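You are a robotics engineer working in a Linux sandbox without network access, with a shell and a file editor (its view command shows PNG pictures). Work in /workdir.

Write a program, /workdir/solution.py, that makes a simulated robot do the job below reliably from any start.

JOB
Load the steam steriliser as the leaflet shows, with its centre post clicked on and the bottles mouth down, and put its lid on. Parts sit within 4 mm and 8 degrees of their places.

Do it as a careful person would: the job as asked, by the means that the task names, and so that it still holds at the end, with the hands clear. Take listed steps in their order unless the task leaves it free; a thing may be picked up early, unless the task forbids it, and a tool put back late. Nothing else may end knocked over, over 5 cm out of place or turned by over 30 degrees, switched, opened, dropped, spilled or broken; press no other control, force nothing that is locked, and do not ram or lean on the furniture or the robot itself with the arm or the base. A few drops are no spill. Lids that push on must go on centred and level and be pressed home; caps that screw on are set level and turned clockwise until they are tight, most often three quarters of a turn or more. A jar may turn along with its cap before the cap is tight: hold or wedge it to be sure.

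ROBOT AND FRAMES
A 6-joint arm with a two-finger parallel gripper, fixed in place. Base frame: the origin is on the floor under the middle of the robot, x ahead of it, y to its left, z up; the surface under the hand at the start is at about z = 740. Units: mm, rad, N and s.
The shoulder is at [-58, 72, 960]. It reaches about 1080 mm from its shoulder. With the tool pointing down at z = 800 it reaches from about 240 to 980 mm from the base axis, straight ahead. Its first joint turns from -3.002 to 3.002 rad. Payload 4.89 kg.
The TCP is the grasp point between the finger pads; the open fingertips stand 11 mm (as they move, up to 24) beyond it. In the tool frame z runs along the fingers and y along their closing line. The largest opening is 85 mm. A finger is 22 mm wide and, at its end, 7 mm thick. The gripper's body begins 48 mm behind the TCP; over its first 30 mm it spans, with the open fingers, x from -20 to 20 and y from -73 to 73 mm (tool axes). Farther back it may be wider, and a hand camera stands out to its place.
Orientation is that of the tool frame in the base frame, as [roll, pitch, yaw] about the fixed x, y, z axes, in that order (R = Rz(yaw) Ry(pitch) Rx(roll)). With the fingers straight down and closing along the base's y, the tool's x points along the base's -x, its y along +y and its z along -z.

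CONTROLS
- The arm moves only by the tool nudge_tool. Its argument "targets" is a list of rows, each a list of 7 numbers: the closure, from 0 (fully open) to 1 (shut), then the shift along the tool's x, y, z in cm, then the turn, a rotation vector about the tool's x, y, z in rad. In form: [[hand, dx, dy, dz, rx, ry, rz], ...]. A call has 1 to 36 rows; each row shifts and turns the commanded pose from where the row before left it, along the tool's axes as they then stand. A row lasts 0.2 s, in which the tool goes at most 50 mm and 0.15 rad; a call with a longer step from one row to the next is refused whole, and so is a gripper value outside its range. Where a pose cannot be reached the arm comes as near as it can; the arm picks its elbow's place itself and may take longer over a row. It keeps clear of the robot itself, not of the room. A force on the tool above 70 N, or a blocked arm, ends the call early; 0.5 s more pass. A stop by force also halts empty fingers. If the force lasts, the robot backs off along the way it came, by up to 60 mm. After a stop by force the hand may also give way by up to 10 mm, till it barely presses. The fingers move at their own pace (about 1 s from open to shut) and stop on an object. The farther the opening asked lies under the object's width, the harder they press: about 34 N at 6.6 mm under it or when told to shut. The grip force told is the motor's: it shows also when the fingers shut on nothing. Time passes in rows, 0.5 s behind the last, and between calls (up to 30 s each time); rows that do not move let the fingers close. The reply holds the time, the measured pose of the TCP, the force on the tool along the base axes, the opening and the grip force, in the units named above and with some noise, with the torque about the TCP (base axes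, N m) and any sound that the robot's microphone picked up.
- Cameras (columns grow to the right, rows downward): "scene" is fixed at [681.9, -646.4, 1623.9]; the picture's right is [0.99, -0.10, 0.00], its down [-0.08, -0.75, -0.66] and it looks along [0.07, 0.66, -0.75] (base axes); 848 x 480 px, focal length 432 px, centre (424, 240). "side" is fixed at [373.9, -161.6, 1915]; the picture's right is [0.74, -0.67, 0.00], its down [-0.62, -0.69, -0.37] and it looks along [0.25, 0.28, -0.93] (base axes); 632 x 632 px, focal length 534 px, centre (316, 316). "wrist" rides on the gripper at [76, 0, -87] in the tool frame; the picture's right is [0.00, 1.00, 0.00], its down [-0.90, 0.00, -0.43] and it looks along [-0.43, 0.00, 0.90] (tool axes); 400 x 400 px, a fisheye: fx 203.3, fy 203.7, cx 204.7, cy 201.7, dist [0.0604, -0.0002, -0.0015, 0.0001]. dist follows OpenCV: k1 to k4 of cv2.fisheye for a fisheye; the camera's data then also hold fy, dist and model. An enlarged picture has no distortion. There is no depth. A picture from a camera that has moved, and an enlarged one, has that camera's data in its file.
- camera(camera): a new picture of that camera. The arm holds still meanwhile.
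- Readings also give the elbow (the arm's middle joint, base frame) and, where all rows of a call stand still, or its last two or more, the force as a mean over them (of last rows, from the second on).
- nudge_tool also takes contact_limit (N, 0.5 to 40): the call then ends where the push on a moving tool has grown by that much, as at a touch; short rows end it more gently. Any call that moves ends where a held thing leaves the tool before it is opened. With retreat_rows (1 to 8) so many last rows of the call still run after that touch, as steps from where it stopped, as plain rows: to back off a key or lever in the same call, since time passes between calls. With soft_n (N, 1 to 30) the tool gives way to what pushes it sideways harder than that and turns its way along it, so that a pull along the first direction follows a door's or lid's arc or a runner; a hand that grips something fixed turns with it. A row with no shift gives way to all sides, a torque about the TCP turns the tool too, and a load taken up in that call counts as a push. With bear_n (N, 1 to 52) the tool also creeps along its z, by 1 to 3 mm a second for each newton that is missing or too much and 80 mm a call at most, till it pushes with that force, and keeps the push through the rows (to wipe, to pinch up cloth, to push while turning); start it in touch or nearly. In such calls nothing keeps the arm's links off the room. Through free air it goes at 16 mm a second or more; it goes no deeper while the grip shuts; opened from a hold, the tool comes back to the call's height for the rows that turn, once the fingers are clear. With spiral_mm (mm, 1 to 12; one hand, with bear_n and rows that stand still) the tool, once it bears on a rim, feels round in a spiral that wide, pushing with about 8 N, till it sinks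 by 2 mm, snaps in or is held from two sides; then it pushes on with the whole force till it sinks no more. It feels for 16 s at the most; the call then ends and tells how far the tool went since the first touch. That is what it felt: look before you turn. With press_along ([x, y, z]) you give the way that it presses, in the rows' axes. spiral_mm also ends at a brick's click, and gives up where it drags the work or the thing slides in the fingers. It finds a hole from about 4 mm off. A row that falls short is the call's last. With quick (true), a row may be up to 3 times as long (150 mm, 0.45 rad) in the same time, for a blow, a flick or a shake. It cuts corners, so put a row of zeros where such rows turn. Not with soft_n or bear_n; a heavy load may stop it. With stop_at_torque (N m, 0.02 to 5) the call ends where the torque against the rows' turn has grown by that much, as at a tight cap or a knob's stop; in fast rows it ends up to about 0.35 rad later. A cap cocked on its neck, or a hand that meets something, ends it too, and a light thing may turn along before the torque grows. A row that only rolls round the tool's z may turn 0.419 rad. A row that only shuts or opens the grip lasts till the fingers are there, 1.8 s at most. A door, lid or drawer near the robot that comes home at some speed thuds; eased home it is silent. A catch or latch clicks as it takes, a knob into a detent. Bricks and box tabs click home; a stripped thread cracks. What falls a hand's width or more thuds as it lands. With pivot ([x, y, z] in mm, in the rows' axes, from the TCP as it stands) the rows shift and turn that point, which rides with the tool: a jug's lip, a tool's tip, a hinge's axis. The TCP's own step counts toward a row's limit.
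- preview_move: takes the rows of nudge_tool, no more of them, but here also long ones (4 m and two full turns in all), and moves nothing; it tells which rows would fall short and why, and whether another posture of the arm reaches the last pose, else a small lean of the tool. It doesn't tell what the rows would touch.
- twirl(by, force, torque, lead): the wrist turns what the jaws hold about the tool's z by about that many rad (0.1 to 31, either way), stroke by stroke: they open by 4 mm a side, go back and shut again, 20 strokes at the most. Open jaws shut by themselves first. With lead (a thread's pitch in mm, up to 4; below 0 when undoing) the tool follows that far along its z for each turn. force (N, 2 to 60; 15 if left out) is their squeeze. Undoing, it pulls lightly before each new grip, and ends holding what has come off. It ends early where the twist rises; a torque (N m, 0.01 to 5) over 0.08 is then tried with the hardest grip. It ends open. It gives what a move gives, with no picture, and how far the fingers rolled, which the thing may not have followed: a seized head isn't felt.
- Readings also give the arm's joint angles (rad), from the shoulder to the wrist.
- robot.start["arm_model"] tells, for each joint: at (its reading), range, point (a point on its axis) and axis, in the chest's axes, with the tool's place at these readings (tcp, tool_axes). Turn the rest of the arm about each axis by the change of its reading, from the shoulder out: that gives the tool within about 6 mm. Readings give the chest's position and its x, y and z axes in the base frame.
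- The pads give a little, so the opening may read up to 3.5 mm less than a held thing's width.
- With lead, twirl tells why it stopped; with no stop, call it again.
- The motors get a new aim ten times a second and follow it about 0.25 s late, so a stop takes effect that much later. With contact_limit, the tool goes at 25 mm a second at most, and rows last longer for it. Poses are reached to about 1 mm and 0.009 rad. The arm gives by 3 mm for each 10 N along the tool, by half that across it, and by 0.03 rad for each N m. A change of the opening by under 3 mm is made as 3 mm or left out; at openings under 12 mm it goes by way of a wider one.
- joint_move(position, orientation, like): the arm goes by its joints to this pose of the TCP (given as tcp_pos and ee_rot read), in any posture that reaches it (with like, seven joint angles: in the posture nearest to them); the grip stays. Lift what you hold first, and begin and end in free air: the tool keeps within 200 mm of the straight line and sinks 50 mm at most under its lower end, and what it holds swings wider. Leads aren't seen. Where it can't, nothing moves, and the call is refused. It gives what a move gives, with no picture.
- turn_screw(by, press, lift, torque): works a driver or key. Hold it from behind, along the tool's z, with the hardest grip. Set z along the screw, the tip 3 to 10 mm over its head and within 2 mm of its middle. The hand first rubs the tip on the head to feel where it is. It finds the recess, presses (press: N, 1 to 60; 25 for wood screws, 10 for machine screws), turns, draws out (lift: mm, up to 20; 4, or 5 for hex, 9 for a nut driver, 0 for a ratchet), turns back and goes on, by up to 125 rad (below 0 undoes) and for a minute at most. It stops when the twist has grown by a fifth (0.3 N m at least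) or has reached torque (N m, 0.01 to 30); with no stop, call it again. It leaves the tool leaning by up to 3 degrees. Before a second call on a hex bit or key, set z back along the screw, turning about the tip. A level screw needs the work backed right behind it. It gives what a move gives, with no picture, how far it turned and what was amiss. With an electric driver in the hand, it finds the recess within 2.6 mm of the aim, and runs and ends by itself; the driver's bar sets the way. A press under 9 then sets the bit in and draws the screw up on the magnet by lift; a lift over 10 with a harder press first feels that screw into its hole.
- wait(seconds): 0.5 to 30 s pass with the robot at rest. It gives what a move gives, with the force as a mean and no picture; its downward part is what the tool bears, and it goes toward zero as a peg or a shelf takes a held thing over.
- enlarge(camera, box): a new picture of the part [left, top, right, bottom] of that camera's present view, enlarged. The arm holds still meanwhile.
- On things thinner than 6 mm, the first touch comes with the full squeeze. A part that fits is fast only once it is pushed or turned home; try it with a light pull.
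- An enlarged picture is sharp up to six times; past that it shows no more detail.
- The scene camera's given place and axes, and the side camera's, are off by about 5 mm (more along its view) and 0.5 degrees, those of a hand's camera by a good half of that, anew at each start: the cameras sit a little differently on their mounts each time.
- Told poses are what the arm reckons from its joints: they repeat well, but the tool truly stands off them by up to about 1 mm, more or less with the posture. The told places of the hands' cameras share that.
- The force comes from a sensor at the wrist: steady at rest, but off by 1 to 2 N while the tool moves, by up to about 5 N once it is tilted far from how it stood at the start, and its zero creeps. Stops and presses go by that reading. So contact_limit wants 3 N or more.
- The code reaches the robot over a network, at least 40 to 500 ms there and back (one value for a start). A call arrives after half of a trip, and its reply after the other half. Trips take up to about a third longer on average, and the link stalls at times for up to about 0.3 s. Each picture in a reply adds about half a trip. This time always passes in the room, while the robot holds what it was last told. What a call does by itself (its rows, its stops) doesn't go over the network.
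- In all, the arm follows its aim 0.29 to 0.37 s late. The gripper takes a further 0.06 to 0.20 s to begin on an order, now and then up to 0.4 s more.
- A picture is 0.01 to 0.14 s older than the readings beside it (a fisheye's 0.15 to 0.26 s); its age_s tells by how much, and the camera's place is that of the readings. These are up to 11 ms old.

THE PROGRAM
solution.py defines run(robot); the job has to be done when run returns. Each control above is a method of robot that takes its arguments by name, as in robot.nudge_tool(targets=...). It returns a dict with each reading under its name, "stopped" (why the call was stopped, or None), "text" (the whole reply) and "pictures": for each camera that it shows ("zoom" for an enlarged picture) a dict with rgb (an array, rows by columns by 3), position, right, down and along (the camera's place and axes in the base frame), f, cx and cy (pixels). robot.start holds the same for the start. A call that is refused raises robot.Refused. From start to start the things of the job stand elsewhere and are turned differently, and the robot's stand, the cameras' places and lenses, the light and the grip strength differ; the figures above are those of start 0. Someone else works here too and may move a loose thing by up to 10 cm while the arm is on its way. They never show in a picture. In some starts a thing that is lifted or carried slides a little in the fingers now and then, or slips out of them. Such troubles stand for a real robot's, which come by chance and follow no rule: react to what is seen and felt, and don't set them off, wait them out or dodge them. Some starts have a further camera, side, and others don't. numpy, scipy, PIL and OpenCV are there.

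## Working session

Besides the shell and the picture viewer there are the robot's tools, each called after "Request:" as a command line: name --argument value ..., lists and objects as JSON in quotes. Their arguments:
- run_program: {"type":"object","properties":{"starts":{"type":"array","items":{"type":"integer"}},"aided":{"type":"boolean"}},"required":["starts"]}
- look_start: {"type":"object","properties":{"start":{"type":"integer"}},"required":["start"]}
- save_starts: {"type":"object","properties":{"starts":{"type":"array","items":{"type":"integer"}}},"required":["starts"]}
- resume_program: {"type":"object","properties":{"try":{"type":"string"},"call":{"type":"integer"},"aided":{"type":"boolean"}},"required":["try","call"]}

Start 0 reads:
t: 0.0
tcp_pos: [158.0, 417.3, 1041.4]
ee_rot: [-3.14, 0.0, -3.142]
force: [0.0, 0.0, 0.0]
moment: [0.0, 0.0, 0.0]
finger_gap: 85.2
finger_force: 0.1
joint angles: [1.023, -0.173, 0.0, 1.988, 1.815, 1.573, 1.023]
elbow: [16.1, -58.0, 1378.9]
chest position: [0.0, 0.0, 960.0]
chest axes: [[1.0, 0.0, 0.0], [0.0, 1.0, 0.0], [0.0, 0.0, 1.0]]
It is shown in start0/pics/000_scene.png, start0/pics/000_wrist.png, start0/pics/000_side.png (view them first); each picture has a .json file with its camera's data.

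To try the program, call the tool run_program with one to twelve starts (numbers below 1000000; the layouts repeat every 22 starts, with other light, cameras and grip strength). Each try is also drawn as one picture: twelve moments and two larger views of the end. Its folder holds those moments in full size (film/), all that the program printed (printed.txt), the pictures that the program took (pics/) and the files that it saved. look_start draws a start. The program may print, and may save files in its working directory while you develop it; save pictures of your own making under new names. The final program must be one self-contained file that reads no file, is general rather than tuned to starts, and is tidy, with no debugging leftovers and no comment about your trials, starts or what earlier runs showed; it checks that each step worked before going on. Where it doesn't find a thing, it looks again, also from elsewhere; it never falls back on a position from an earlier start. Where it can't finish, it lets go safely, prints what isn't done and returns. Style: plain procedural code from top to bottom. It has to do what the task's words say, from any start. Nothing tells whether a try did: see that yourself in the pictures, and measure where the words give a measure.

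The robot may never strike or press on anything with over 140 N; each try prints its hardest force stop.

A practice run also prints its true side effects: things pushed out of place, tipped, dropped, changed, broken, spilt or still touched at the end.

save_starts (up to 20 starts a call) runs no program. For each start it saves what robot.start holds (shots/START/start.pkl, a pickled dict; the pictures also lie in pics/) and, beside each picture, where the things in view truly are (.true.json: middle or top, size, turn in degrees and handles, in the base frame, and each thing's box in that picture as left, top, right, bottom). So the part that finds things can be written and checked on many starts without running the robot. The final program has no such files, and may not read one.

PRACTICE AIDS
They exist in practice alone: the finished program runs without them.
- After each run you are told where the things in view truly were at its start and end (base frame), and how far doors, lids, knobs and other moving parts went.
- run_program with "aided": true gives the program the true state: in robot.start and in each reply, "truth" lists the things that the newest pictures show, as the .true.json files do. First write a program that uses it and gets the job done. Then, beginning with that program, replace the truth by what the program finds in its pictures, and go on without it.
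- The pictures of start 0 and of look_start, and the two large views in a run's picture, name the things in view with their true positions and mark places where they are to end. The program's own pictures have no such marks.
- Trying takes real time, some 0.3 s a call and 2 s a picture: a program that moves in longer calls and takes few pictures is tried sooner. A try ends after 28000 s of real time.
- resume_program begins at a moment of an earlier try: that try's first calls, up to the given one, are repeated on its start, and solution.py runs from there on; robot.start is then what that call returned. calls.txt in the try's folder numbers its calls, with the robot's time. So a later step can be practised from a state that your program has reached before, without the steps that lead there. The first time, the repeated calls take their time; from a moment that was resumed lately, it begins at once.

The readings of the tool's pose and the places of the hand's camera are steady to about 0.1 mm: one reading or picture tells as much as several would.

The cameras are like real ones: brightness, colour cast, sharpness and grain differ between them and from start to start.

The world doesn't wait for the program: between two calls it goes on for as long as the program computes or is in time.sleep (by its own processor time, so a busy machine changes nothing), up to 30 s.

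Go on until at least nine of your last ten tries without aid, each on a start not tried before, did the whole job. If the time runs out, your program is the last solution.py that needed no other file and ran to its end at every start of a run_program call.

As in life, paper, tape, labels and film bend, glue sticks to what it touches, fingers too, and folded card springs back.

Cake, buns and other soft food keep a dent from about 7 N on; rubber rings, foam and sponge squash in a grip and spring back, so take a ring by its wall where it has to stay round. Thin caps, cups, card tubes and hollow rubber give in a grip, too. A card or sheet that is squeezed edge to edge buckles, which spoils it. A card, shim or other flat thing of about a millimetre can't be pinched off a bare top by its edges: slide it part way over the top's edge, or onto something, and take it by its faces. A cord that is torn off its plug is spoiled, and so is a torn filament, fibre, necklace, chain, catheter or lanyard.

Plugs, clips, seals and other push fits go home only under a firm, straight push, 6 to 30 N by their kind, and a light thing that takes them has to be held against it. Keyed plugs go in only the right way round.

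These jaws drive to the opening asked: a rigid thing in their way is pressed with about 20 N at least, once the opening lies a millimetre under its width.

```bash
cd /workdir; ls -laR . | head -60; cat start0/pics/*.json; nproc; free -g; python3 -c "import cv2, scipy, numpy; print(cv2.__version__, scipy.__version__, numpy.__version__)"; python3 --version
```

```text
.:
total 16
drwxr-xr-x  4 agent agent 4096 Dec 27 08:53 .
drwxr-xr-x 22 root  root  4096 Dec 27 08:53 ..
drwxr-xr-x  2 agent agent 4096 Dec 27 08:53 pics
drwxr-xr-x  3 agent agent 4096 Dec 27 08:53 start0

./pics:
total 8
drwxr-xr-x 2 agent agent 4096 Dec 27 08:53 .
drwxr-xr-x 4 agent agent 4096 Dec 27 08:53 ..

./start0:
total 12
drwxr-xr-x 3 agent agent 4096 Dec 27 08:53 .
drwxr-xr-x 4 agent agent 4096 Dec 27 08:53 ..
drwxr-xr-x 2 agent agent 4096 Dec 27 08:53 pics

./start0/pics:
total 1392
drwxr-xr-x 2 agent agent   4096 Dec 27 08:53 .
drwxr-xr-x 3 agent agent   4096 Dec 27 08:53 ..
-rw-r--r-- 1 agent agent    197 Jan  1  1970 000_scene.json
-rw-r--r-- 1 agent agent 627958 Jan  1  1970 000_scene.png
-rw-r--r-- 1 agent agent    194 Jan  1  1970 000_side.json
-rw-r--r-- 1 agent agent 544725 Jan  1  1970 000_side.png
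-rw-r--r-- 1 agent agent    269 Jan  1  1970 000_wrist.json
-rw-r--r-- 1 agent agent 227976 Jan  1  1970 000_wrist.png
{"position": [681.9, -646.4, 1623.9], "right": [0.9949, -0.1007, 0.0], "down": [-0.0757, -0.7479, -0.6595], "along": [0.0664, 0.6562, -0.7517], "f": 432.2, "cx": 424.0, "cy": 240.0, "age_s": 0.102}{"position": [373.9, -161.6, 1915.0], "right": [0.7414, -0.6711, 0.0], "down": [-0.6227, -0.688, -0.3726], "along": [0.2501, 0.2763, -0.928], "f": 534.3, "cx": 316.0, "cy": 316.0, "age_s": 0.11}{"position": [81.1, 417.6, 1128.0], "right": [0.0003, 1.0, 0.0006], "down": [0.9022, -0.0005, 0.4315], "along": [0.4315, 0.0004, -0.9022], "f": 203.3, "cx": 204.7, "cy": 201.7, "fy": 203.7, "dist": [0.0604, -0.0002, -0.0015, 0.0001], "model": "fisheye", "age_s": 0.157}2
               total        used        free      shared  buff/cache   available
Mem:               3           0           3           0           0           3
Swap:              0           0           0
4.12.0 1.16.1 2.3.5
Python 3.13.15
```

View /workdir/start0/pics/000_scene.png

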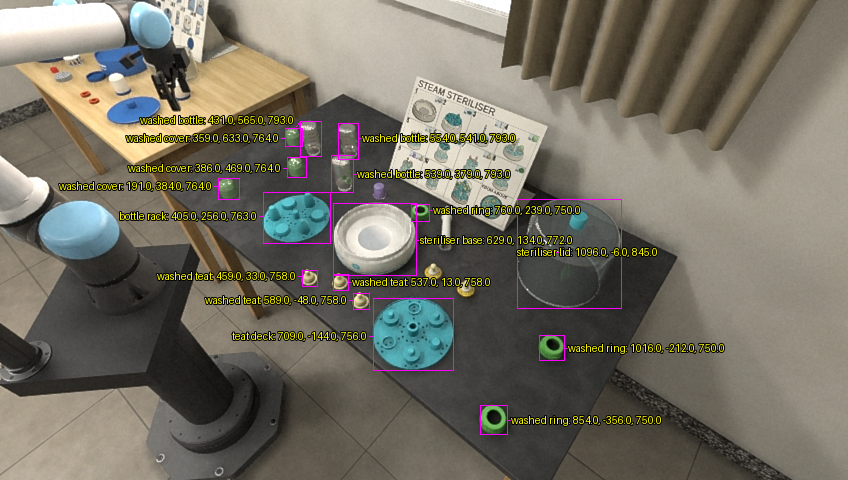

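View /workdir/start0/pics/000_wrist.png

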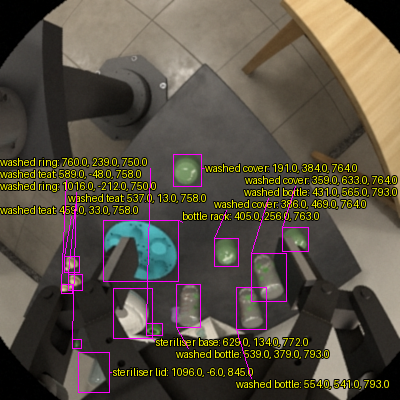

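View /workdir/start0/pics/000_side.png

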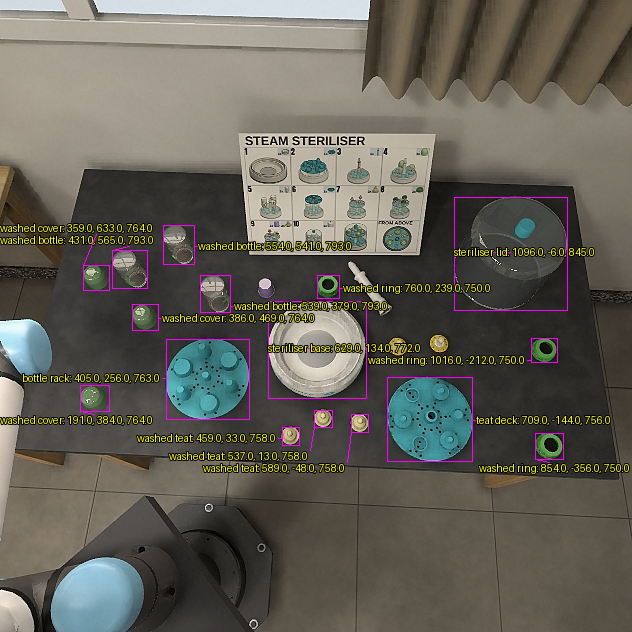

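Request:
save_starts --starts '[0,1,2,3,4,5,6,7,8,9,10,11]'

```text
shots/0: start.pkl, pics/000_scene.true.json, pics/000_wrist.true.json, pics/000_side.true.json
shots/1: start.pkl, pics/000_scene.true.json, pics/000_wrist.true.json, pics/000_side.true.json
shots/2: start.pkl, pics/000_scene.true.json, pics/000_wrist.true.json, pics/000_side.true.json
shots/3: start.pkl, pics/000_scene.true.json, pics/000_wrist.true.json, pics/000_side.true.json
shots/4: start.pkl, pics/000_scene.true.json, pics/000_wrist.true.json, pics/000_side.true.json
shots/5: start.pkl, pics/000_scene.true.json, pics/000_wrist.true.json, pics/000_side.true.json
shots/6: start.pkl, pics/000_scene.true.json, pics/000_wrist.true.json, pics/000_side.true.json
shots/7: start.pkl, pics/000_scene.true.json, pics/000_wrist.true.json, pics/000_side.true.json
shots/8: start.pkl, pics/000_scene.true.json, pics/000_wrist.true.json, pics/000_side.true.json
shots/9: start.pkl, pics/000_scene.true.json, pics/000_wrist.true.json, pics/000_side.true.json
shots/10: start.pkl, pics/000_scene.true.json, pics/000_wrist.true.json, pics/000_side.true.json
shots/11: start.pkl, pics/000_scene.true.json, pics/000_wrist.true.json, pics/000_side.true.json
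```

```bash
cd /workdir; ls shots/0 shots/0/pics; cat shots/0/pics/000_scene.true.json; python3 -c "
import pickle
s=pickle.load(open('shots/0/start.pkl','rb'))
for k,v in s.items():
    if k!='pictures': print(k, v)
for k,v in s['pictures'].items(): print(k, {a:(b if a!='rgb' else b.shape) for a,b in v.items()})
"
```

```text
shots/0:
pics
start.pkl

shots/0/pics:
000_scene.json
000_scene.png
000_scene.true.json
000_side.json
000_side.png
000_side.true.json
000_wrist.json
000_wrist.png
000_wrist.true.json
{"time_s": 0.0, "things": [{"name": "steriliser base", "centre": [629.0, 134.0, 772.0], "size": [216.0, 216.0, 64.0], "yaw": -45.0, "tilt": 0, "foot_top_z": [740.0, 804.0], "box": [333, 203, 416, 275]}, {"name": "bottle rack", "centre": [405.0, 256.0, 763.0], "size": [187.0, 187.0, 46.0], "yaw": -33.0, "tilt": 0, "foot_top_z": [740.0, 786.0], "box": [263, 192, 330, 243]}, {"name": "teat deck", "centre": [709.0, -144.0, 756.0], "size": [184.0, 184.0, 32.0], "yaw": 53.0, "tilt": 0, "foot_top_z": [740.0, 772.0], "box": [373, 298, 453, 370]}, {"name": "steriliser lid", "centre": [1096.0, -6.0, 845.0], "size": [208.0, 208.0, 211.0], "yaw": -132.0, "tilt": 0, "foot_top_z": [740.0, 951.0], "box": [517, 199, 621, 308]}, {"name": "washed bottle", "centre": [539.0, 379.0, 793.0], "size": [54.0, 54.0, 106.0], "yaw": 121.0, "tilt": 180, "foot_top_z": [740.0, 846.0], "box": [331, 155, 353, 192]}, {"name": "washed cover", "centre": [191.0, 384.0, 764.0], "size": [54.0, 54.0, 47.0], "yaw": -112.0, "tilt": 0, "foot_top_z": [740.0, 787.0], "box": [218, 178, 239, 199]}, {"name": "washed teat", "centre": [459.0, 33.0, 758.0], "size": [38.0, 38.0, 36.0], "yaw": 117.0, "tilt": 0, "foot_top_z": [740.0, 776.0], "box": [302, 270, 317, 286]}, {"name": "washed ring", "centre": [854.0, -356.0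, 750.0], "size": [53.0, 53.0, 20.0], "yaw": -117.0, "tilt": 0, "foot_top_z": [740.0, 760.0], "box": [480, 405, 507, 434]}, {"name": "washed bottle", "centre": [554.0, 541.0, 793.0], "size": [54.0, 54.0, 106.0], "yaw": 174.0, "tilt": 180, "foot_top_z": [740.0, 846.0], "box": [338, 123, 358, 159]}, {"name": "washed cover", "centre": [386.0, 469.0, 764.0], "size": [54.0, 54.0, 47.0], "yaw": 66.0, "tilt": 0, "foot_top_z": [740.0, 787.0], "box": [287, 157, 306, 177]}, {"name": "washed teat", "centre": [537.0, 13.0, 758.0], "size": [38.0, 38.0, 36.0], "yaw": -169.0, "tilt": 0, "foot_top_z": [740.0, 776.0], "box": [333, 274, 348, 290]}, {"name": "washed ring", "centre": [1016.0, -212.0, 750.0], "size": [53.0, 53.0, 20.0], "yaw": -133.0, "tilt": 0, "foot_top_z": [740.0, 760.0], "box": [539, 335, 564, 360]}, {"name": "washed bottle", "centre": [431.0, 565.0, 793.0], "size": [54.0, 54.0, 106.0], "yaw": -148.0, "tilt": 180, "foot_top_z": [740.0, 846.0], "box": [300, 121, 321, 156]}, {"name": "washed cover", "centre": [359.0, 633.0, 764.0], "size": [54.0, 54.0, 47.0], "yaw": 154.0, "tilt": 0, "foot_top_z": [740.0, 787.0], "box": [285, 128, 302, 146]}, {"name": "washed teat", "centre": [589.0, -48.0, 758.0], "size": [38.0, 38.0, 36.0], "yaw": 147.0, "tilt": 0, "foot_top_z": [740.0, 776.0], "box": [353, 293, 369, 309]}, {"name": "washed ring", "centre": [760.0, 239.0, 750.0], "size": [53.0, 53.0, 20.0], "yaw": 160.0, "tilt": 0, "foot_top_z": [740.0, 760.0], "box": [411, 204, 429, 221]}]}stopped None
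text t: 0.0
tcp_pos: [158.0, 417.3, 1041.4]
ee_rot: [-3.14, 0.0, -3.142]
force: [0.0, 0.0, 0.0]
moment: [0.0, 0.0, 0.0]
finger_gap: 85.2
finger_force: 0.1
joint angles: [1.023, -0.173, 0.0, 1.988, 1.815, 1.573, 1.023]
elbow: [16.1, -58.0, 1378.9]
chest position: [0.0, 0.0, 960.0]
chest axes: [[1.0, 0.0, 0.0], [0.0, 1.0, 0.0], [0.0, 0.0, 1.0]]
t 0.0
tcp_pos [158.0, 417.3, 1041.4]
ee_rot [-3.14, 0.0, -3.142]
force [0.0, 0.0, 0.0]
moment [0.0, 0.0, 0.0]
finger_gap 85.2
finger_force 0.1
joint angles [1.023, -0.173, 0.0, 1.988, 1.815, 1.573, 1.023]
elbow [16.1, -58.0, 1378.9]
chest position [0.0, 0.0, 960.0]
chest axes [[1.0, 0.0, 0.0], [0.0, 1.0, 0.0], [0.0, 0.0, 1.0]]
arm_model {'at': [1.02294, -0.17209, 0.0, 1.98828, 1.81532, 1.57167, 1.02294], 'range': [[-2.96706, 2.96706], [-1.65806, 1.95477], [0.0, 0.0], [0.03491, 2.86234], [-1.15192, 4.76475], [-2.96706, 2.96706], [-3.05433, 3.05433]], 'point': [[60.0, 0.0, 0.0], [-57.8, 71.9, 0.0], [-57.8, 71.9, 0.0], [16.1, -58.5, 418.7], [214.1, 266.1, 323.5], [105.7, 332.3, 323.5], [157.8, 417.5, 223.4]], 'axis': [[0.0, 0.0, 1.0], [-0.8537, 0.5208, 0.0], [0.0, 0.0, 0.0], [-0.8537, 0.5208, 0.0], [0.8537, -0.5208, 0.0], [-0.5208, -0.8537, 0.0009], [0.0003, -0.0013, -1.0]], 'slides': [False, False, False, False, False, False, False], 'tcp': [157.9, 417.3, 81.4], 'tool_axes': [[-1.0, 0.0, -0.0003], [0.0, 1.0, -0.0013], [0.0003, -0.0013, -1.0]]}
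scene {'position': array([ 681.9, -646.4, 1623.9]), 'right': array([ 0.9949, -0.1007,  0.    ]), 'down': array([-0.0757, -0.7479, -0.6595]), 'along': array([ 0.0664,  0.6562, -0.7517]), 'f': 432.2, 'cx': 424.0, 'cy': 240.0, 'age_s': 0.102, 'rgb': (480, 848, 3)}
wrist {'position': array([  81.1,  417.6, 1128. ]), 'right': array([3.e-04, 1.e+00, 6.e-04]), 'down': array([ 9.022e-01, -5.000e-04,  4.315e-01]), 'along': array([ 4.315e-01,  4.000e-04, -9.022e-01]), 'f': 203.3, 'cx': 204.7, 'cy': 201.7, 'fy': 203.7, 'dist': array([ 0.0604, -0.0002, -0.0015,  0.0001]), 'model': 'fisheye', 'age_s': 0.157, 'rgb': (400, 400, 3)}
side {'position': array([ 373.9, -161.6, 1915. ]), 'right': array([ 0.7414, -0.6711,  0.    ]), 'down': array([-0.6227, -0.688 , -0.3726]), 'along': array([ 0.2501,  0.2763, -0.928 ]), 'f': 534.3, 'cx': 316.0, 'cy': 316.0, 'age_s': 0.11, 'rgb': (632, 632, 3)}
```

Request:
save_starts --starts '[12,13,14,15,16,17,18,19,20,21]'

```text
shots/12: start.pkl, pics/000_scene.true.json, pics/000_wrist.true.json, pics/000_side.true.json
shots/13: start.pkl, pics/000_scene.true.json, pics/000_wrist.true.json, pics/000_side.true.json
shots/14: start.pkl, pics/000_scene.true.json, pics/000_wrist.true.json, pics/000_side.true.json
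shots/15: start.pkl, pics/000_scene.true.json, pics/000_wrist.true.json, pics/000_side.true.json
shots/16: start.pkl, pics/000_scene.true.json, pics/000_wrist.true.json, pics/000_side.true.json
shots/17: start.pkl, pics/000_scene.true.json, pics/000_wrist.true.json, pics/000_side.true.json
shots/18: start.pkl, pics/000_scene.true.json, pics/000_wrist.true.json, pics/000_side.true.json
shots/19: start.pkl, pics/000_scene.true.json, pics/000_wrist.true.json, pics/000_side.true.json
shots/20: start.pkl, pics/000_scene.true.json, pics/000_wrist.true.json, pics/000_side.true.json
shots/21: start.pkl, pics/000_scene.true.json, pics/000_wrist.true.json, pics/000_side.true.json
```

```bash
cd /workdir; python3 -c "
import pickle, json, numpy as np, cv2
ims=[]
for i in range(22):
    s=pickle.load(open(f'shots/{i}/start.pkl','rb'))
    print(i, s['tcp_pos'], s['ee_rot'], s['chest position'], s['joint angles'], {k:(v['rgb'].shape, np.round(v['position']).tolist(), v['f']) for k,v in s['pictures'].items()})
    ims.append(s['pictures']['scene']['rgb'])
    th={}
    for c in s['pictures']:
        for t in json.load(open(f'shots/{i}/pics/000_{c}.true.json'))['things']:
            th[(t['name'],tuple(t['centre']))]=t
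    for k,t in sorted(th.items()):
        print('    ',t['name'],t['centre'],t['size'],t['yaw'],t['tilt'], round(np.hypot(t['centre'][0]-60,t['centre'][1])))
" > overview.txt; head -150 overview.txt; grep -v '^ ' overview.txt
```

```text
0 [158.0, 417.3, 1041.4] [-3.14, 0.0, -3.142] [0.0, 0.0, 960.0] [1.023, -0.173, 0.0, 1.988, 1.815, 1.573, 1.023] {'scene': ((480, 848, 3), [682.0, -646.0, 1624.0], 432.2), 'wrist': ((400, 400, 3), [81.0, 418.0, 1128.0], 203.3), 'side': ((632, 632, 3), [374.0, -162.0, 1915.0], 534.3)}
     bottle rack [405.0, 256.0, 763.0] [187.0, 187.0, 46.0] -33.0 0 430
     steriliser base [629.0, 134.0, 772.0] [216.0, 216.0, 64.0] -45.0 0 585
     steriliser lid [1096.0, -6.0, 845.0] [208.0, 208.0, 211.0] -132.0 0 1036
     teat deck [709.0, -144.0, 756.0] [184.0, 184.0, 32.0] 53.0 0 665
     washed bottle [431.0, 565.0, 793.0] [54.0, 54.0, 106.0] -148.0 180 676
     washed bottle [539.0, 379.0, 793.0] [54.0, 54.0, 106.0] 121.0 180 611
     washed bottle [554.0, 541.0, 793.0] [54.0, 54.0, 106.0] 174.0 180 733
     washed cover [191.0, 384.0, 764.0] [54.0, 54.0, 47.0] -112.0 0 406
     washed cover [359.0, 633.0, 764.0] [54.0, 54.0, 47.0] 154.0 0 700
     washed cover [386.0, 469.0, 764.0] [54.0, 54.0, 47.0] 66.0 0 571
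     washed ring [760.0, 239.0, 750.0] [53.0, 53.0, 20.0] 160.0 0 740
     washed ring [854.0, -356.0, 750.0] [53.0, 53.0, 20.0] -117.0 0 870
     washed ring [1016.0, -212.0, 750.0] [53.0, 53.0, 20.0] -133.0 0 979
     washed teat [459.0, 33.0, 758.0] [38.0, 38.0, 36.0] 117.0 0 400
     washed teat [537.0, 13.0, 758.0] [38.0, 38.0, 36.0] -169.0 0 477
     washed teat [589.0, -48.0, 758.0] [38.0, 38.0, 36.0] 147.0 0 531
1 [411.5, 269.8, 1015.1] [3.141, 0.0, -3.141] [-0.0, -0.1, 960.0] [0.347, -0.117, 0.0, 2.012, 1.895, 1.571, 0.347] {'scene': ((480, 848, 3), [909.0, -550.0, 1713.0], 456.1), 'wrist': ((400, 400, 3), [335.0, 269.0, 1102.0], 203.3), 'side': ((632, 632, 3), [431.0, 290.0, 2337.0], 675.6)}
     bottle rack [337.0, 186.0, 763.0] [187.0, 187.0, 46.0] 49.0 0 334
     steriliser base [596.0, 89.0, 772.0] [216.0, 216.0, 64.0] -43.0 0 543
     steriliser lid [1087.0, 35.0, 845.0] [208.0, 208.0, 211.0] 98.0 0 1028
     teat deck [675.0, -176.0, 756.0] [184.0, 184.0, 32.0] 135.0 0 640
     washed bottle [406.0, 508.0, 793.0] [54.0, 54.0, 106.0] -117.0 180 615
     washed bottle [526.0, 389.0, 793.0] [54.0, 54.0, 106.0] 134.0 180 607
     washed bottle [537.0, 501.0, 793.0] [54.0, 54.0, 106.0] -167.0 180 692
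     washed cover [202.0, 317.0, 764.0] [54.0, 54.0, 47.0] -83.0 0 347
     washed cover [236.0, 422.0, 764.0] [54.0, 54.0, 47.0] -24.0 0 457
     washed cover [410.0, 362.0, 764.0] [54.0, 54.0, 47.0] -76.0 0 504
     washed ring [803.0, 118.0, 750.0] [53.0, 53.0, 20.0] 4.0 0 752
     washed ring [851.0, -152.0, 750.0] [53.0, 53.0, 20.0] 40.0 0 805
     washed ring [909.0, -266.0, 750.0] [53.0, 53.0, 20.0] 174.0 0 890
     washed teat [462.0, -9.0, 758.0] [38.0, 38.0, 36.0] 150.0 0 402
     washed teat [502.0, 224.0, 758.0] [38.0, 38.0, 36.0] 113.0 0 496
     washed teat [804.0, -55.0, 758.0] [38.0, 38.0, 36.0] -25.0 0 746
2 [266.2, 478.5, 1077.4] [-3.141, 0.002, -3.139] [-0.0, -0.2, 960.0] [0.904, 0.038, 0.0, 1.7, 1.74, 1.573, 0.902] {'scene': ((480, 848, 3), [752.0, -389.0, 1756.0], 426.5), 'wrist': ((400, 400, 3), [189.0, 478.0, 1164.0], 203.3), 'side': ((632, 632, 3), [793.0, 269.0, 2001.0], 450.7)}
     bottle rack [388.0, 329.0, 763.0] [187.0, 187.0, 46.0] -136.0 0 465
     steriliser base [696.0, 234.0, 772.0] [216.0, 216.0, 64.0] -45.0 0 678
     steriliser lid [1133.0, 131.0, 845.0] [208.0, 208.0, 211.0] 29.0 0 1081
     teat deck [792.0, -26.0, 756.0] [184.0, 184.0, 32.0] -126.0 0 732
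     washed bottle [460.0, 688.0, 793.0] [54.0, 54.0, 106.0] -143.0 180 796
     washed bottle [584.0, 616.0, 793.0] [54.0, 54.0, 106.0] -177.0 180 809
     washed bottle [677.0, 584.0, 793.0] [54.0, 54.0, 106.0] 123.0 180 850
     washed cover [213.0, 492.0, 764.0] [54.0, 54.0, 47.0] 126.0 0 515
     washed cover [275.0, 576.0, 764.0] [54.0, 54.0, 47.0] -109.0 0 615
     washed cover [549.0, 443.0, 764.0] [54.0, 54.0, 47.0] -115.0 0 660
     washed ring [836.0, -203.0, 750.0] [53.0, 53.0, 20.0] -112.0 0 802
     washed ring [864.0, 181.0, 750.0] [53.0, 53.0, 20.0] 143.0 0 824
     washed ring [1009.0, -22.0, 750.0] [53.0, 53.0, 20.0] 108.0 0 949
     washed teat [493.0, 215.0, 758.0] [38.0, 38.0, 36.0] 179.0 0 483
     washed teat [542.0, 166.0, 758.0] [38.0, 38.0, 36.0] 154.0 0 510
     washed teat [615.0, 50.0, 758.0] [38.0, 38.0, 36.0] 65.0 0 557
3 [568.8, 219.3, 1031.5] [3.142, 0.0, 3.141] [-0.1, -0.1, 960.0] [0.162, 0.143, 0.0, 1.705, 1.848, 1.571, 0.162] {'scene': ((480, 848, 3), [908.0, -505.0, 1744.0], 414.1), 'wrist': ((400, 400, 3), [493.0, 220.0, 1118.0], 203.3), 'side': ((632, 632, 3), [939.0, 284.0, 1981.0], 491.9)}
     bottle rack [352.0, 264.0, 763.0] [187.0, 187.0, 46.0] -113.0 0 394
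     steriliser base [665.0, 170.0, 772.0] [216.0, 216.0, 64.0] -45.0 0 628
     steriliser lid [1094.0, -8.0, 845.0] [208.0, 208.0, 211.0] -20.0 0 1034
     teat deck [794.0, -91.0, 756.0] [184.0, 184.0, 32.0] -38.0 0 740
     washed bottle [459.0, 626.0, 793.0] [54.0, 54.0, 106.0] -120.0 180 742
     washed bottle [518.0, 402.0, 793.0] [54.0, 54.0, 106.0] 108.0 180 609
     washed bottle [584.0, 465.0, 793.0] [54.0, 54.0, 106.0] -175.0 180 701
     washed cover [306.0, 555.0, 764.0] [54.0, 54.0, 47.0] -24.0 0 607
     washed cover [385.0, 499.0, 764.0] [54.0, 54.0, 47.0] 41.0 0 596
     washed cover [582.0, 325.0, 764.0] [54.0, 54.0, 47.0] -143.0 0 615
     washed ring [858.0, 70.0, 750.0] [53.0, 53.0, 20.0] -161.0 0 801
     washed ring [858.0, 205.0, 750.0] [53.0, 53.0, 20.0] 139.0 0 824
     washed ring [871.0, -289.0, 750.0] [53.0, 53.0, 20.0] 86.0 0 861
     washed teat [491.0, 111.0, 758.0] [38.0, 38.0, 36.0] -46.0 0 445
     washed teat [534.0, -16.0, 758.0] [38.0, 38.0, 36.0] -36.0 0 474
     washed teat [618.0, 4.0, 758.0] [38.0, 38.0, 36.0] 179.0 0 558
4 [183.2, 444.6, 1099.6] [-3.142, 0.0, -3.141] [0.1, -0.1, 959.9] [1.005, -0.115, 0.0, 1.789, 1.676, 1.571, 1.007] {'scene': ((480, 848, 3), [937.0, -482.0, 1696.0], 431.1), 'wrist': ((400, 400, 3), [107.0, 445.0, 1186.0], 203.3), 'side': ((632, 632, 3), [446.0, -7.0, 1927.0], 569.9)}
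     bottle rack [440.0, 307.0, 763.0] [187.0, 187.0, 46.0] 55.0 0 489
     steriliser base [700.0, 205.0, 772.0] [216.0, 216.0, 64.0] -45.0 0 672
     steriliser lid [1122.0, 28.0, 845.0] [208.0, 208.0, 211.0] 43.0 0 1062
     teat deck [854.0, -57.0, 756.0] [184.0, 184.0, 32.0] 138.0 0 796
     washed bottle [529.0, 517.0, 793.0] [54.0, 54.0, 106.0] -144.0 180 698
     washed bottle [596.0, 585.0, 793.0] [54.0, 54.0, 106.0] -136.0 180 793
     washed bottle [720.0, 428.0, 793.0] [54.0, 54.0, 106.0] 141.0 180 787
     washed cover [207.0, 392.0, 764.0] [54.0, 54.0, 47.0] -52.0 0 419
     washed cover [329.0, 444.0, 764.0] [54.0, 54.0, 47.0] 122.0 0 519
     washed cover [457.0, 638.0, 764.0] [54.0, 54.0, 47.0] 1.0 0 751
     washed ring [928.0, 134.0, 750.0] [53.0, 53.0, 20.0] -77.0 0 878
     washed ring [962.0, -234.0, 750.0] [53.0, 53.0, 20.0] 180.0 0 932
     washed ring [1074.0, -152.0, 750.0] [53.0, 53.0, 20.0] 77.0 0 1025
     washed teat [576.0, 408.0, 758.0] [38.0, 38.0, 36.0] 172.0 0 658
     washed teat [605.0, 60.0, 758.0] [38.0, 38.0, 36.0] 123.0 0 548
     washed teat [675.0, 7.0, 758.0] [38.0, 38.0, 36.0] 159.0 0 615
5 [339.6, 298.4, 1020.5] [3.141, -0.002, 3.142] [0.0, 0.1, 960.2] [0.483, -0.211, 0.0, 2.073, 1.861, 1.569, 0.483] {'scene': ((480, 848, 3), [896.0, -689.0, 1468.0], 434.9), 'wrist': ((400, 400, 3), [264.0, 298.0, 1108.0], 203.3), 'side': ((632, 632, 3), [743.0, 432.0, 1952.0], 498.6)}
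     bottle rack [342.0, 271.0, 763.0] [187.0, 187.0, 46.0] -31.0 0 391
     steriliser base [594.0, 170.0, 772.0] [216.0, 216.0, 64.0] -45.0 0 560
     steriliser lid [1090.0, 47.0, 845.0] [208.0, 208.0, 211.0] 55.0 0 1031
     teat deck [742.0, -108.0, 756.0] [184.0, 184.0, 32.0] 63.0 0 690
     washed bottle [416.0, 468.0, 793.0] [54.0, 54.0, 106.0] -169.0 180 588
     washed bottle [465.0, 624.0, 793.0] [54.0, 54.0, 106.0] -126.0 180 744
     washed bottle [584.0, 449.0, 793.0] [54.0, 54.0, 106.0] 152.0 180 690
     washed cover [214.0, 380.0, 764.0] [54.0, 54.0, 47.0] -168.0 0 410
     washed cover [276.0, 513.0, 764.0] [54.0, 54.0, 47.0] 28.0 0 557
     washed cover [598.0, 574.0, 764.0] [54.0, 54.0, 47.0] -90.0 0 787
     washed ring [825.0, -315.0, 750.0] [53.0, 53.0, 20.0] -141.0 0 827
     washed ring [839.0, 93.0, 750.0] [53.0, 53.0, 20.0] 101.0 0 785
     washed ring [1010.0, -195.0, 750.0] [53.0, 53.0, 20.0] 106.0 0 970
     washed teat [433.0, 106.0, 758.0] [38.0, 38.0, 36.0] 163.0 0 388
     washed teat [506.0, 38.0, 758.0] [38.0, 38.0, 36.0] -83.0 0 448
     washed teat [612.0, -17.0, 758.0] [38.0, 38.0, 36.0] 139.0 0 552
6 [543.8, 135.6, 994.3] [3.142, 0.0, 3.142] [0.0, 0.1, 959.9] [0.003, 0.051, 0.0, 1.908, 1.958, 1.571, 0.003] {'scene': ((480, 848, 3), [801.0, -732.0, 1640.0], 475.1), 'wrist': ((400, 400, 3), [468.0, 136.0, 1081.0], 203.3), 'side': ((632, 632, 3), [599.0, 216.0, 2022.0], 444.7)}
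     bottle rack [377.0, 159.0, 763.0] [187.0, 187.0, 46.0] -140.0 0 355
     steriliser base [609.0, 55.0, 772.0] [216.0, 216.0, 64.0] -51.0 0 552
     steriliser lid [1114.0, -65.0, 845.0] [208.0, 208.0, 211.0] -159.0 0 1056
     teat deck [756.0, -165.0, 756.0] [184.0, 184.0, 32.0] -45.0 0 715
     washed bottle [487.0, 378.0, 793.0] [54.0, 54.0, 106.0] -174.0 180 570
     washed bottle [531.0, 522.0, 793.0] [54.0, 54.0, 106.0] -118.0 180 703
     washed bottle [602.0, 388.0, 793.0] [54.0, 54.0, 106.0] 149.0 180 667
     washed cover [184.0, 330.0, 764.0] [54.0, 54.0, 47.0] 102.0 0 353
     washed cover [229.0, 242.0, 764.0] [54.0, 54.0, 47.0] -17.0 0 295
     washed cover [375.0, 525.0, 764.0] [54.0, 54.0, 47.0] 98.0 0 612
     washed ring [749.0, 156.0, 750.0] [53.0, 53.0, 20.0] 77.0 0 706
     washed ring [823.0, -345.0, 750.0] [53.0, 53.0, 20.0] -156.0 0 837
     washed ring [999.0, -291.0, 750.0] [53.0, 53.0, 20.0] -117.0 0 983
     washed teat [443.0, -22.0, 758.0] [38.0, 38.0, 36.0] -33.0 0 384
     washed teat [524.0, -107.0, 758.0] [38.0, 38.0, 36.0] 159.0 0 476
     washed teat [549.0, 283.0, 758.0] [38.0, 38.0, 36.0] 100.0 0 565
7 [637.8, -65.1, 1067.1] [3.141, 0.0, -3.142] [-0.1, 0.0, 960.0] [-0.346, 0.188, 0.0, 1.557, 1.747, 1.571, -0.346] {'scene': ((480, 848, 3), [-322.0, 720.0, 1889.0], 576.6), 'wrist': ((400, 400, 3), [561.0, -65.0, 1154.0], 203.3), 'side': ((632, 632, 3), [280.0, 236.0, 1932.0], 576.7)}
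     bottle rack [458.0, 512.0, 763.0] [187.0, 187.0, 46.0] -50.0 0 648
     steriliser base [664.0, 324.0, 772.0] [216.0, 216.0, 64.0] -45.0 0 685
     steriliser lid [1111.0, 212.0, 845.0] [208.0, 208.0, 211.0] 169.0 0 1072
     teat deck [769.0, 84.0, 756.0] [184.0, 184.0, 32.0] -47.0 0 714
     washed bottle [471.0, 717.0, 793.0] [54.0, 54.0, 106.0] -117.0 180 826
     washed bottle [565.0, 676.0, 793.0] [54.0, 54.0, 106.0] -164.0 180 844
     washed bottle [636.0, 607.0, 793.0] [54.0, 54.0, 106.0] 107.0 180 837
     washed cover [186.0, 530.0, 764.0] [54.0, 54.0, 47.0] -31.0 0 545
     washed cover [318.0, 599.0, 764.0] [54.0, 54.0, 47.0] -23.0 0 652
     washed cover [363.0, 762.0, 764.0] [54.0, 54.0, 47.0] 115.0 0 820
     washed ring [812.0, 434.0, 750.0] [53.0, 53.0, 20.0] -167.0 0 868
     washed ring [850.0, -44.0, 750.0] [53.0, 53.0, 20.0] 40.0 0 791
     washed ring [912.0, -87.0, 750.0] [53.0, 53.0, 20.0] -52.0 0 856
     washed teat [347.0, 327.0, 758.0] [38.0, 38.0, 36.0] -149.0 0 435
     washed teat [511.0, 250.0, 758.0] [38.0, 38.0, 36.0] -114.0 0 516
     washed teat [859.0, 280.0, 758.0] [38.0, 38.0, 36.0] -109.0 0 847
8 [473.0, -49.1, 1003.4] [3.142, 0.002, -3.141] [-0.1, 0.1, 960.1] [-0.447, -0.178, 0.0, 2.096, 1.92, 1.571, -0.447] {'scene': ((480, 848, 3), [-99.0, 371.0, 1751.0], 463.8), 'wrist': ((400, 400, 3), [396.0, -49.0, 1090.0], 203.3), 'side': ((632, 632, 3), [376.0, -59.0, 1985.0], 538.8)}
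     bottle rack [452.0, 430.0, 763.0] [187.0, 187.0, 46.0] -144.0 0 582
     steriliser base [672.0, 253.0, 772.0] [216.0, 216.0, 64.0] 132.0 0 662
     steriliser lid [1133.0, 61.0, 845.0] [208.0, 208.0, 211.0] -170.0 0 1075
     teat deck [769.0, 18.0, 756.0] [184.0, 184.0, 32.0] -47.0 0 709
     washed bottle [536.0, 707.0, 793.0] [54.0, 54.0, 106.0] -150.0 180 852
     washed bottle [562.0, 605.0, 793.0] [54.0, 54.0, 106.0] -162.0 180 786
     washed bottle [608.0, 520.0, 793.0] [54.0, 54.0, 106.0] 126.0 180 755
     washed cover [239.0, 494.0, 764.0] [54.0, 54.0, 47.0] -74.0 0 525
     washed cover [310.0, 669.0, 764.0] [54.0, 54.0, 47.0] 123.0 0 714
     washed cover [317.0, 326.0, 764.0] [54.0, 54.0, 47.0] -69.0 0 415
     washed ring [798.0, 354.0, 750.0] [53.0, 53.0, 20.0] 35.0 0 819
     washed ring [863.0, -157.0, 750.0] [53.0, 53.0, 20.0] -132.0 0 818
     washed ring [927.0, -97.0, 750.0] [53.0, 53.0, 20.0] 163.0 0 872
0 [158.0, 417.3, 1041.4] [-3.14, 0.0, -3.142] [0.0, 0.0, 960.0] [1.023, -0.173, 0.0, 1.988, 1.815, 1.573, 1.023] {'scene': ((480, 848, 3), [682.0, -646.0, 1624.0], 432.2), 'wrist': ((400, 400, 3), [81.0, 418.0, 1128.0], 203.3), 'side': ((632, 632, 3), [374.0, -162.0, 1915.0], 534.3)}
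1 [411.5, 269.8, 1015.1] [3.141, 0.0, -3.141] [-0.0, -0.1, 960.0] [0.347, -0.117, 0.0, 2.012, 1.895, 1.571, 0.347] {'scene': ((480, 848, 3), [909.0, -550.0, 1713.0], 456.1), 'wrist': ((400, 400, 3), [335.0, 269.0, 1102.0], 203.3), 'side': ((632, 632, 3), [431.0, 290.0, 2337.0], 675.6)}
2 [266.2, 478.5, 1077.4] [-3.141, 0.002, -3.139] [-0.0, -0.2, 960.0] [0.904, 0.038, 0.0, 1.7, 1.74, 1.573, 0.902] {'scene': ((480, 848, 3), [752.0, -389.0, 1756.0], 426.5), 'wrist': ((400, 400, 3), [189.0, 478.0, 1164.0], 203.3), 'side': ((632, 632, 3), [793.0, 269.0, 2001.0], 450.7)}
3 [568.8, 219.3, 1031.5] [3.142, 0.0, 3.141] [-0.1, -0.1, 960.0] [0.162, 0.143, 0.0, 1.705, 1.848, 1.571, 0.162] {'scene': ((480, 848, 3), [908.0, -505.0, 1744.0], 414.1), 'wrist': ((400, 400, 3), [493.0, 220.0, 1118.0], 203.3), 'side': ((632, 632, 3), [939.0, 284.0, 1981.0], 491.9)}
4 [183.2, 444.6, 1099.6] [-3.142, 0.0, -3.141] [0.1, -0.1, 959.9] [1.005, -0.115, 0.0, 1.789, 1.676, 1.571, 1.007] {'scene': ((480, 848, 3), [937.0, -482.0, 1696.0], 431.1), 'wrist': ((400, 400, 3), [107.0, 445.0, 1186.0], 203.3), 'side': ((632, 632, 3), [446.0, -7.0, 1927.0], 569.9)}
5 [339.6, 298.4, 1020.5] [3.141, -0.002, 3.142] [0.0, 0.1, 960.2] [0.483, -0.211, 0.0, 2.073, 1.861, 1.569, 0.483] {'scene': ((480, 848, 3), [896.0, -689.0, 1468.0], 434.9), 'wrist': ((400, 400, 3), [264.0, 298.0, 1108.0], 203.3), 'side': ((632, 632, 3), [743.0, 432.0, 1952.0], 498.6)}
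6 [543.8, 135.6, 994.3] [3.142, 0.0, 3.142] [0.0, 0.1, 959.9] [0.003, 0.051, 0.0, 1.908, 1.958, 1.571, 0.003] {'scene': ((480, 848, 3), [801.0, -732.0, 1640.0], 475.1), 'wrist': ((400, 400, 3), [468.0, 136.0, 1081.0], 203.3), 'side': ((632, 632, 3), [599.0, 216.0, 2022.0], 444.7)}
7 [637.8, -65.1, 1067.1] [3.141, 0.0, -3.142] [-0.1, 0.0, 960.0] [-0.346, 0.188, 0.0, 1.557, 1.747, 1.571, -0.346] {'scene': ((480, 848, 3), [-322.0, 720.0, 1889.0], 576.6), 'wrist': ((400, 400, 3), [561.0, -65.0, 1154.0], 203.3), 'side': ((632, 632, 3), [280.0, 236.0, 1932.0], 576.7)}
8 [473.0, -49.1, 1003.4] [3.142, 0.002, -3.141] [-0.1, 0.1, 960.1] [-0.447, -0.178, 0.0, 2.096, 1.92, 1.571, -0.447] {'scene': ((480, 848, 3), [-99.0, 371.0, 1751.0], 463.8), 'wrist': ((400, 400, 3), [396.0, -49.0, 1090.0], 203.3), 'side': ((632, 632, 3), [376.0, -59.0, 1985.0], 538.8)}
9 [575.0, -130.2, 1046.7] [-3.142, -0.003, -3.14] [0.0, 0.0, 960.0] [-0.501, 0.08, 0.0, 1.733, 1.812, 1.573, -0.503] {'scene': ((480, 848, 3), [944.0, -867.0, 1933.0], 651.5), 'wrist': ((400, 400, 3), [499.0, -129.0, 1134.0], 203.3), 'side': ((632, 632, 3), [313.0, 94.0, 1954.0], 568.6)}
10 [520.5, -6.9, 1021.5] [-3.142, -0.002, 3.141] [0.1, -0.1, 960.0] [-0.311, -0.077, 0.0, 1.958, 1.881, 1.571, -0.311] {'scene': ((480, 848, 3), [752.0, -998.0, 1811.0], 610.0), 'wrist': ((400, 400, 3), [444.0, -7.0, 1108.0], 203.3), 'side': ((632, 632, 3), [258.0, 8.0, 1960.0], 540.3)}
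11 [528.5, 185.7, 1019.2] [-3.141, 0.0, 3.14] [0.0, 0.1, 960.1] [0.108, 0.031, 0.0, 1.859, 1.892, 1.571, 0.11] {'scene': ((480, 848, 3), [971.0, -578.0, 1677.0], 410.4), 'wrist': ((400, 400, 3), [452.0, 186.0, 1106.0], 203.3), 'side': ((632, 632, 3), [523.0, -87.0, 1956.0], 522.9)}
12 [403.8, 430.5, 1014.5] [-3.141, 0.0, 3.141] [0.0, 0.0, 960.0] [0.651, 0.147, 0.0, 1.745, 1.892, 1.571, 0.651] {'scene': ((480, 848, 3), [830.0, -981.0, 1724.0], 659.4), 'wrist': ((400, 400, 3), [328.0, 430.0, 1101.0], 203.3), 'side': ((632, 632, 3), [696.0, 79.0, 2021.0], 519.2)}
13 [587.8, 49.1, 1098.0] [-3.141, 0.0, 3.14] [0.1, 0.1, 960.1] [-0.162, 0.056, 0.0, 1.628, 1.684, 1.571, -0.162] {'scene': ((480, 848, 3), [-95.0, 404.0, 1656.0], 415.9), 'wrist': ((400, 400, 3), [511.0, 49.0, 1185.0], 203.3), 'side': ((632, 632, 3), [681.0, 358.0, 2001.0], 539.1)}
14 [556.5, 24.7, 1016.0] [-3.142, 0.0, 3.14] [-0.1, 0.2, 960.1] [-0.223, 0.019, 0.0, 1.881, 1.899, 1.571, -0.222] {'scene': ((480, 848, 3), [-176.0, 555.0, 1717.0], 457.2), 'wrist': ((400, 400, 3), [480.0, 25.0, 1103.0], 203.3), 'side': ((632, 632, 3), [232.0, 8.0, 1980.0], 552.3)}
15 [560.4, -13.1, 1077.6] [3.141, -0.002, 3.141] [-0.0, -0.1, 960.1] [-0.297, -0.009, 0.0, 1.747, 1.737, 1.571, -0.297] {'scene': ((480, 848, 3), [-32.0, 337.0, 1731.0], 414.6), 'wrist': ((400, 400, 3), [485.0, -13.0, 1165.0], 203.3), 'side': ((632, 632, 3), [211.0, -98.0, 2232.0], 727.8)}
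16 [633.8, -92.4, 1051.5] [3.142, 0.002, -3.141] [0.0, -0.0, 960.0] [-0.393, 0.194, 0.0, 1.592, 1.787, 1.571, -0.393] {'scene': ((480, 848, 3), [-39.0, 352.0, 1755.0], 426.6), 'wrist': ((400, 400, 3), [558.0, -92.0, 1138.0], 203.3), 'side': ((632, 632, 3), [825.0, 21.0, 2002.0], 537.1)}
17 [480.6, 380.8, 1032.5] [-3.14, 0.0, -3.14] [-0.1, 0.1, 959.9] [0.497, 0.175, 0.0, 1.665, 1.84, 1.573, 0.496] {'scene': ((480, 848, 3), [1130.0, -834.0, 1637.0], 629.3), 'wrist': ((400, 400, 3), [405.0, 381.0, 1120.0], 203.3), 'side': ((632, 632, 3), [858.0, 278.0, 2323.0], 667.9)}
18 [309.6, 355.1, 999.4] [3.142, 0.0, -3.14] [0.1, -0.2, 960.1] [0.644, -0.126, 0.0, 2.063, 1.937, 1.571, 0.642] {'scene': ((480, 848, 3), [732.0, -427.0, 1784.0], 428.3), 'wrist': ((400, 400, 3), [234.0, 355.0, 1086.0], 203.3), 'side': ((632, 632, 3), [266.0, 81.0, 2258.0], 778.1)}
19 [583.0, 245.1, 1077.6] [-3.141, 0.0, -3.141] [0.2, 0.1, 960.0] [0.204, 0.176, 0.0, 1.546, 1.721, 1.571, 0.204] {'scene': ((480, 848, 3), [959.0, -831.0, 1818.0], 592.2), 'wrist': ((400, 400, 3), [507.0, 245.0, 1164.0], 203.3), 'side': ((632, 632, 3), [748.0, 319.0, 1950.0], 547.4)}
20 [435.0, 325.7, 1066.2] [3.142, -0.002, 3.142] [0.0, -0.2, 960.1] [0.442, -0.014, 0.0, 1.78, 1.766, 1.571, 0.442] {'scene': ((480, 848, 3), [913.0, -548.0, 1532.0], 506.9), 'wrist': ((400, 400, 3), [358.0, 326.0, 1153.0], 203.3), 'side': ((632, 632, 3), [484.0, 162.0, 1947.0], 578.3)}
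21 [551.3, -102.0, 1090.0] [-3.141, 0.001, 3.142] [-0.1, -0.2, 960.1] [-0.475, -0.012, 0.0, 1.719, 1.707, 1.571, -0.475] {'scene': ((480, 848, 3), [-60.0, 488.0, 1668.0], 396.7), 'wrist': ((400, 400, 3), [475.0, -102.0, 1177.0], 203.3), 'side': ((632, 632, 3), [375.0, -16.0, 1952.0], 563.5)}
```

```bash
cd /workdir; cat > solution.py <<'E'
import numpy as np
def run(robot):
    r=robot.enlarge(camera="side", box=[235,125,440,260])
    print(r["text"]); print({k:(v if k!='rgb' else v.shape) for k,v in r["pictures"]["zoom"].items()})
    for box in ([240,140,340,225],[335,140,435,225],[240,180,340,260],[335,180,435,260],[160,330,260,430],[380,370,480,470],[260,300,375,415],[330,250,420,330],[70,215,240,340],[445,190,575,320],[270,320,460,450]):
        r=robot.enlarge(camera="side", box=box)
        print(r["t"], r["pictures"]["zoom"]["rgb"].shape)
    r=robot.enlarge(camera="scene", box=[385,70,555,235])
    r=robot.enlarge(camera="scene", box=[255,180,425,290])
    r=robot.enlarge(camera="scene", box=[350,280,470,380])
    r=robot.enlarge(camera="scene", box=[390,190,490,300])
    r=robot.enlarge(camera="wrist", box=[100,200,200,300])
    print({k:(v if k!='rgb' else v.shape) for k,v in r["pictures"]["zoom"].items()})
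E
```

```text
(no output)
```

Request:
run_program --starts '[0]'

```text
start 0: the program crashed; ended at 1 s after 2 calls; force stops 0; side effects: none; picture: runs/003_start0/film.png
truly, at the start (base frame, mm): steriliser base middle [629.0, 134.0, 772.0], turned -45.0 degrees; bottle rack middle [405.0, 256.0, 763.0], turned -33.0 degrees; teat deck middle [709.0, -144.0, 756.0], turned 53.0 degrees; steriliser lid middle [1096.0, -6.0, 845.0], turned -132.0 degrees; washed bottle middle [539.0, 379.0, 793.0], turned 121.0 degrees; washed cover middle [191.0, 384.0, 764.0], turned -112.0 degrees; washed teat middle [459.0, 33.0, 758.0], turned 117.0 degrees; washed ring middle [854.0, -356.0, 750.0], turned -117.0 degrees; washed bottle middle [554.0, 541.0, 793.0], turned 174.0 degrees; washed cover middle [386.0, 469.0, 764.0], turned 66.0 degrees; washed teat middle [537.0, 13.0, 758.0], turned -169.0 degrees; washed ring middle [1016.0, -212.0, 750.0], turned -133.0 degrees; washed bottle middle [431.0, 565.0, 793.0], turned -148.0 degrees; washed cover middle [359.0, 633.0, 764.0], turned 154.0 degrees; washed teat middle [589.0, -48.0, 758.0], turned 147.0 degrees; washed ring middle [760.0, 239.0, 750.0], turned 160.0 degrees
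truly, at the end (base frame, mm): steriliser base middle [629.0, 134.0, 772.0], turned -45.0 degrees; bottle rack middle [405.0, 256.0, 763.0], turned -33.0 degrees; teat deck middle [709.0, -144.0, 756.0], turned 53.0 degrees; steriliser lid middle [1096.0, -6.0, 845.0], turned -132.0 degrees; washed bottle middle [539.0, 379.0, 793.0], turned 121.0 degrees; washed cover middle [191.0, 384.0, 764.0], turned -112.0 degrees; washed teat middle [459.0, 33.0, 758.0], turned 117.0 degrees; washed ring middle [854.0, -356.0, 750.0], turned -117.0 degrees; washed bottle middle [554.0, 541.0, 793.0], turned 174.0 degrees; washed cover middle [386.0, 469.0, 764.0], turned 66.0 degrees; washed teat middle [537.0, 13.0, 758.0], turned -169.0 degrees; washed ring middle [1016.0, -212.0, 750.0], turned -133.0 degrees; washed bottle middle [431.0, 565.0, 793.0], turned -148.0 degrees; washed cover middle [359.0, 633.0, 764.0], turned 154.0 degrees; washed teat middle [589.0, -48.0, 758.0], turned 147.0 degrees; washed ring middle [760.0, 239.0, 750.0], turned 160.0 degrees
3.08 times; it has an f, cx and cy of its own
{'position': array([ 373.9, -161.6, 1915. ]), 'right': array([ 0.7414, -0.6711,  0.    ]), 'down': array([-0.6227, -0.688 , -0.3726]), 'along': array([ 0.2501,  0.2763, -0.928 ]), 'f': 1647.3, 'cx': 249.7, 'cy': 696.7, 'age_s': 0.071, 'rgb': (632, 632, 3)}
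Traceback (most recent call last):
  File "solution.py", line 7, in run
    print(r["t"], r["pictures"]["zoom"]["rgb"].shape)
          ~^^^^^
KeyError: 't'
```

```bash
cd /workdir; sed -i 's/print(r\["t"\], /print(/' solution.py; cat runs/003_start0/printed.txt | head; ls runs/003_start0 runs/003_start0/pics
```

```text
3.08 times; it has an f, cx and cy of its own
{'position': array([ 373.9, -161.6, 1915. ]), 'right': array([ 0.7414, -0.6711,  0.    ]), 'down': array([-0.6227, -0.688 , -0.3726]), 'along': array([ 0.2501,  0.2763, -0.928 ]), 'f': 1647.3, 'cx': 249.7, 'cy': 696.7, 'age_s': 0.071, 'rgb': (632, 632, 3)}
Traceback (most recent call last):
  File "solution.py", line 7, in run
    print(r["t"], r["pictures"]["zoom"]["rgb"].shape)
          ~^^^^^
runs/003_start0:
calls.txt
film
film.png
pics
printed.txt
solution.py

runs/003_start0/pics:
000_scene.json
000_scene.png
000_side.json
000_side.png
000_wrist.json
000_wrist.png
001_zoom.json
001_zoom.png
002_zoom.json
002_zoom.png
```

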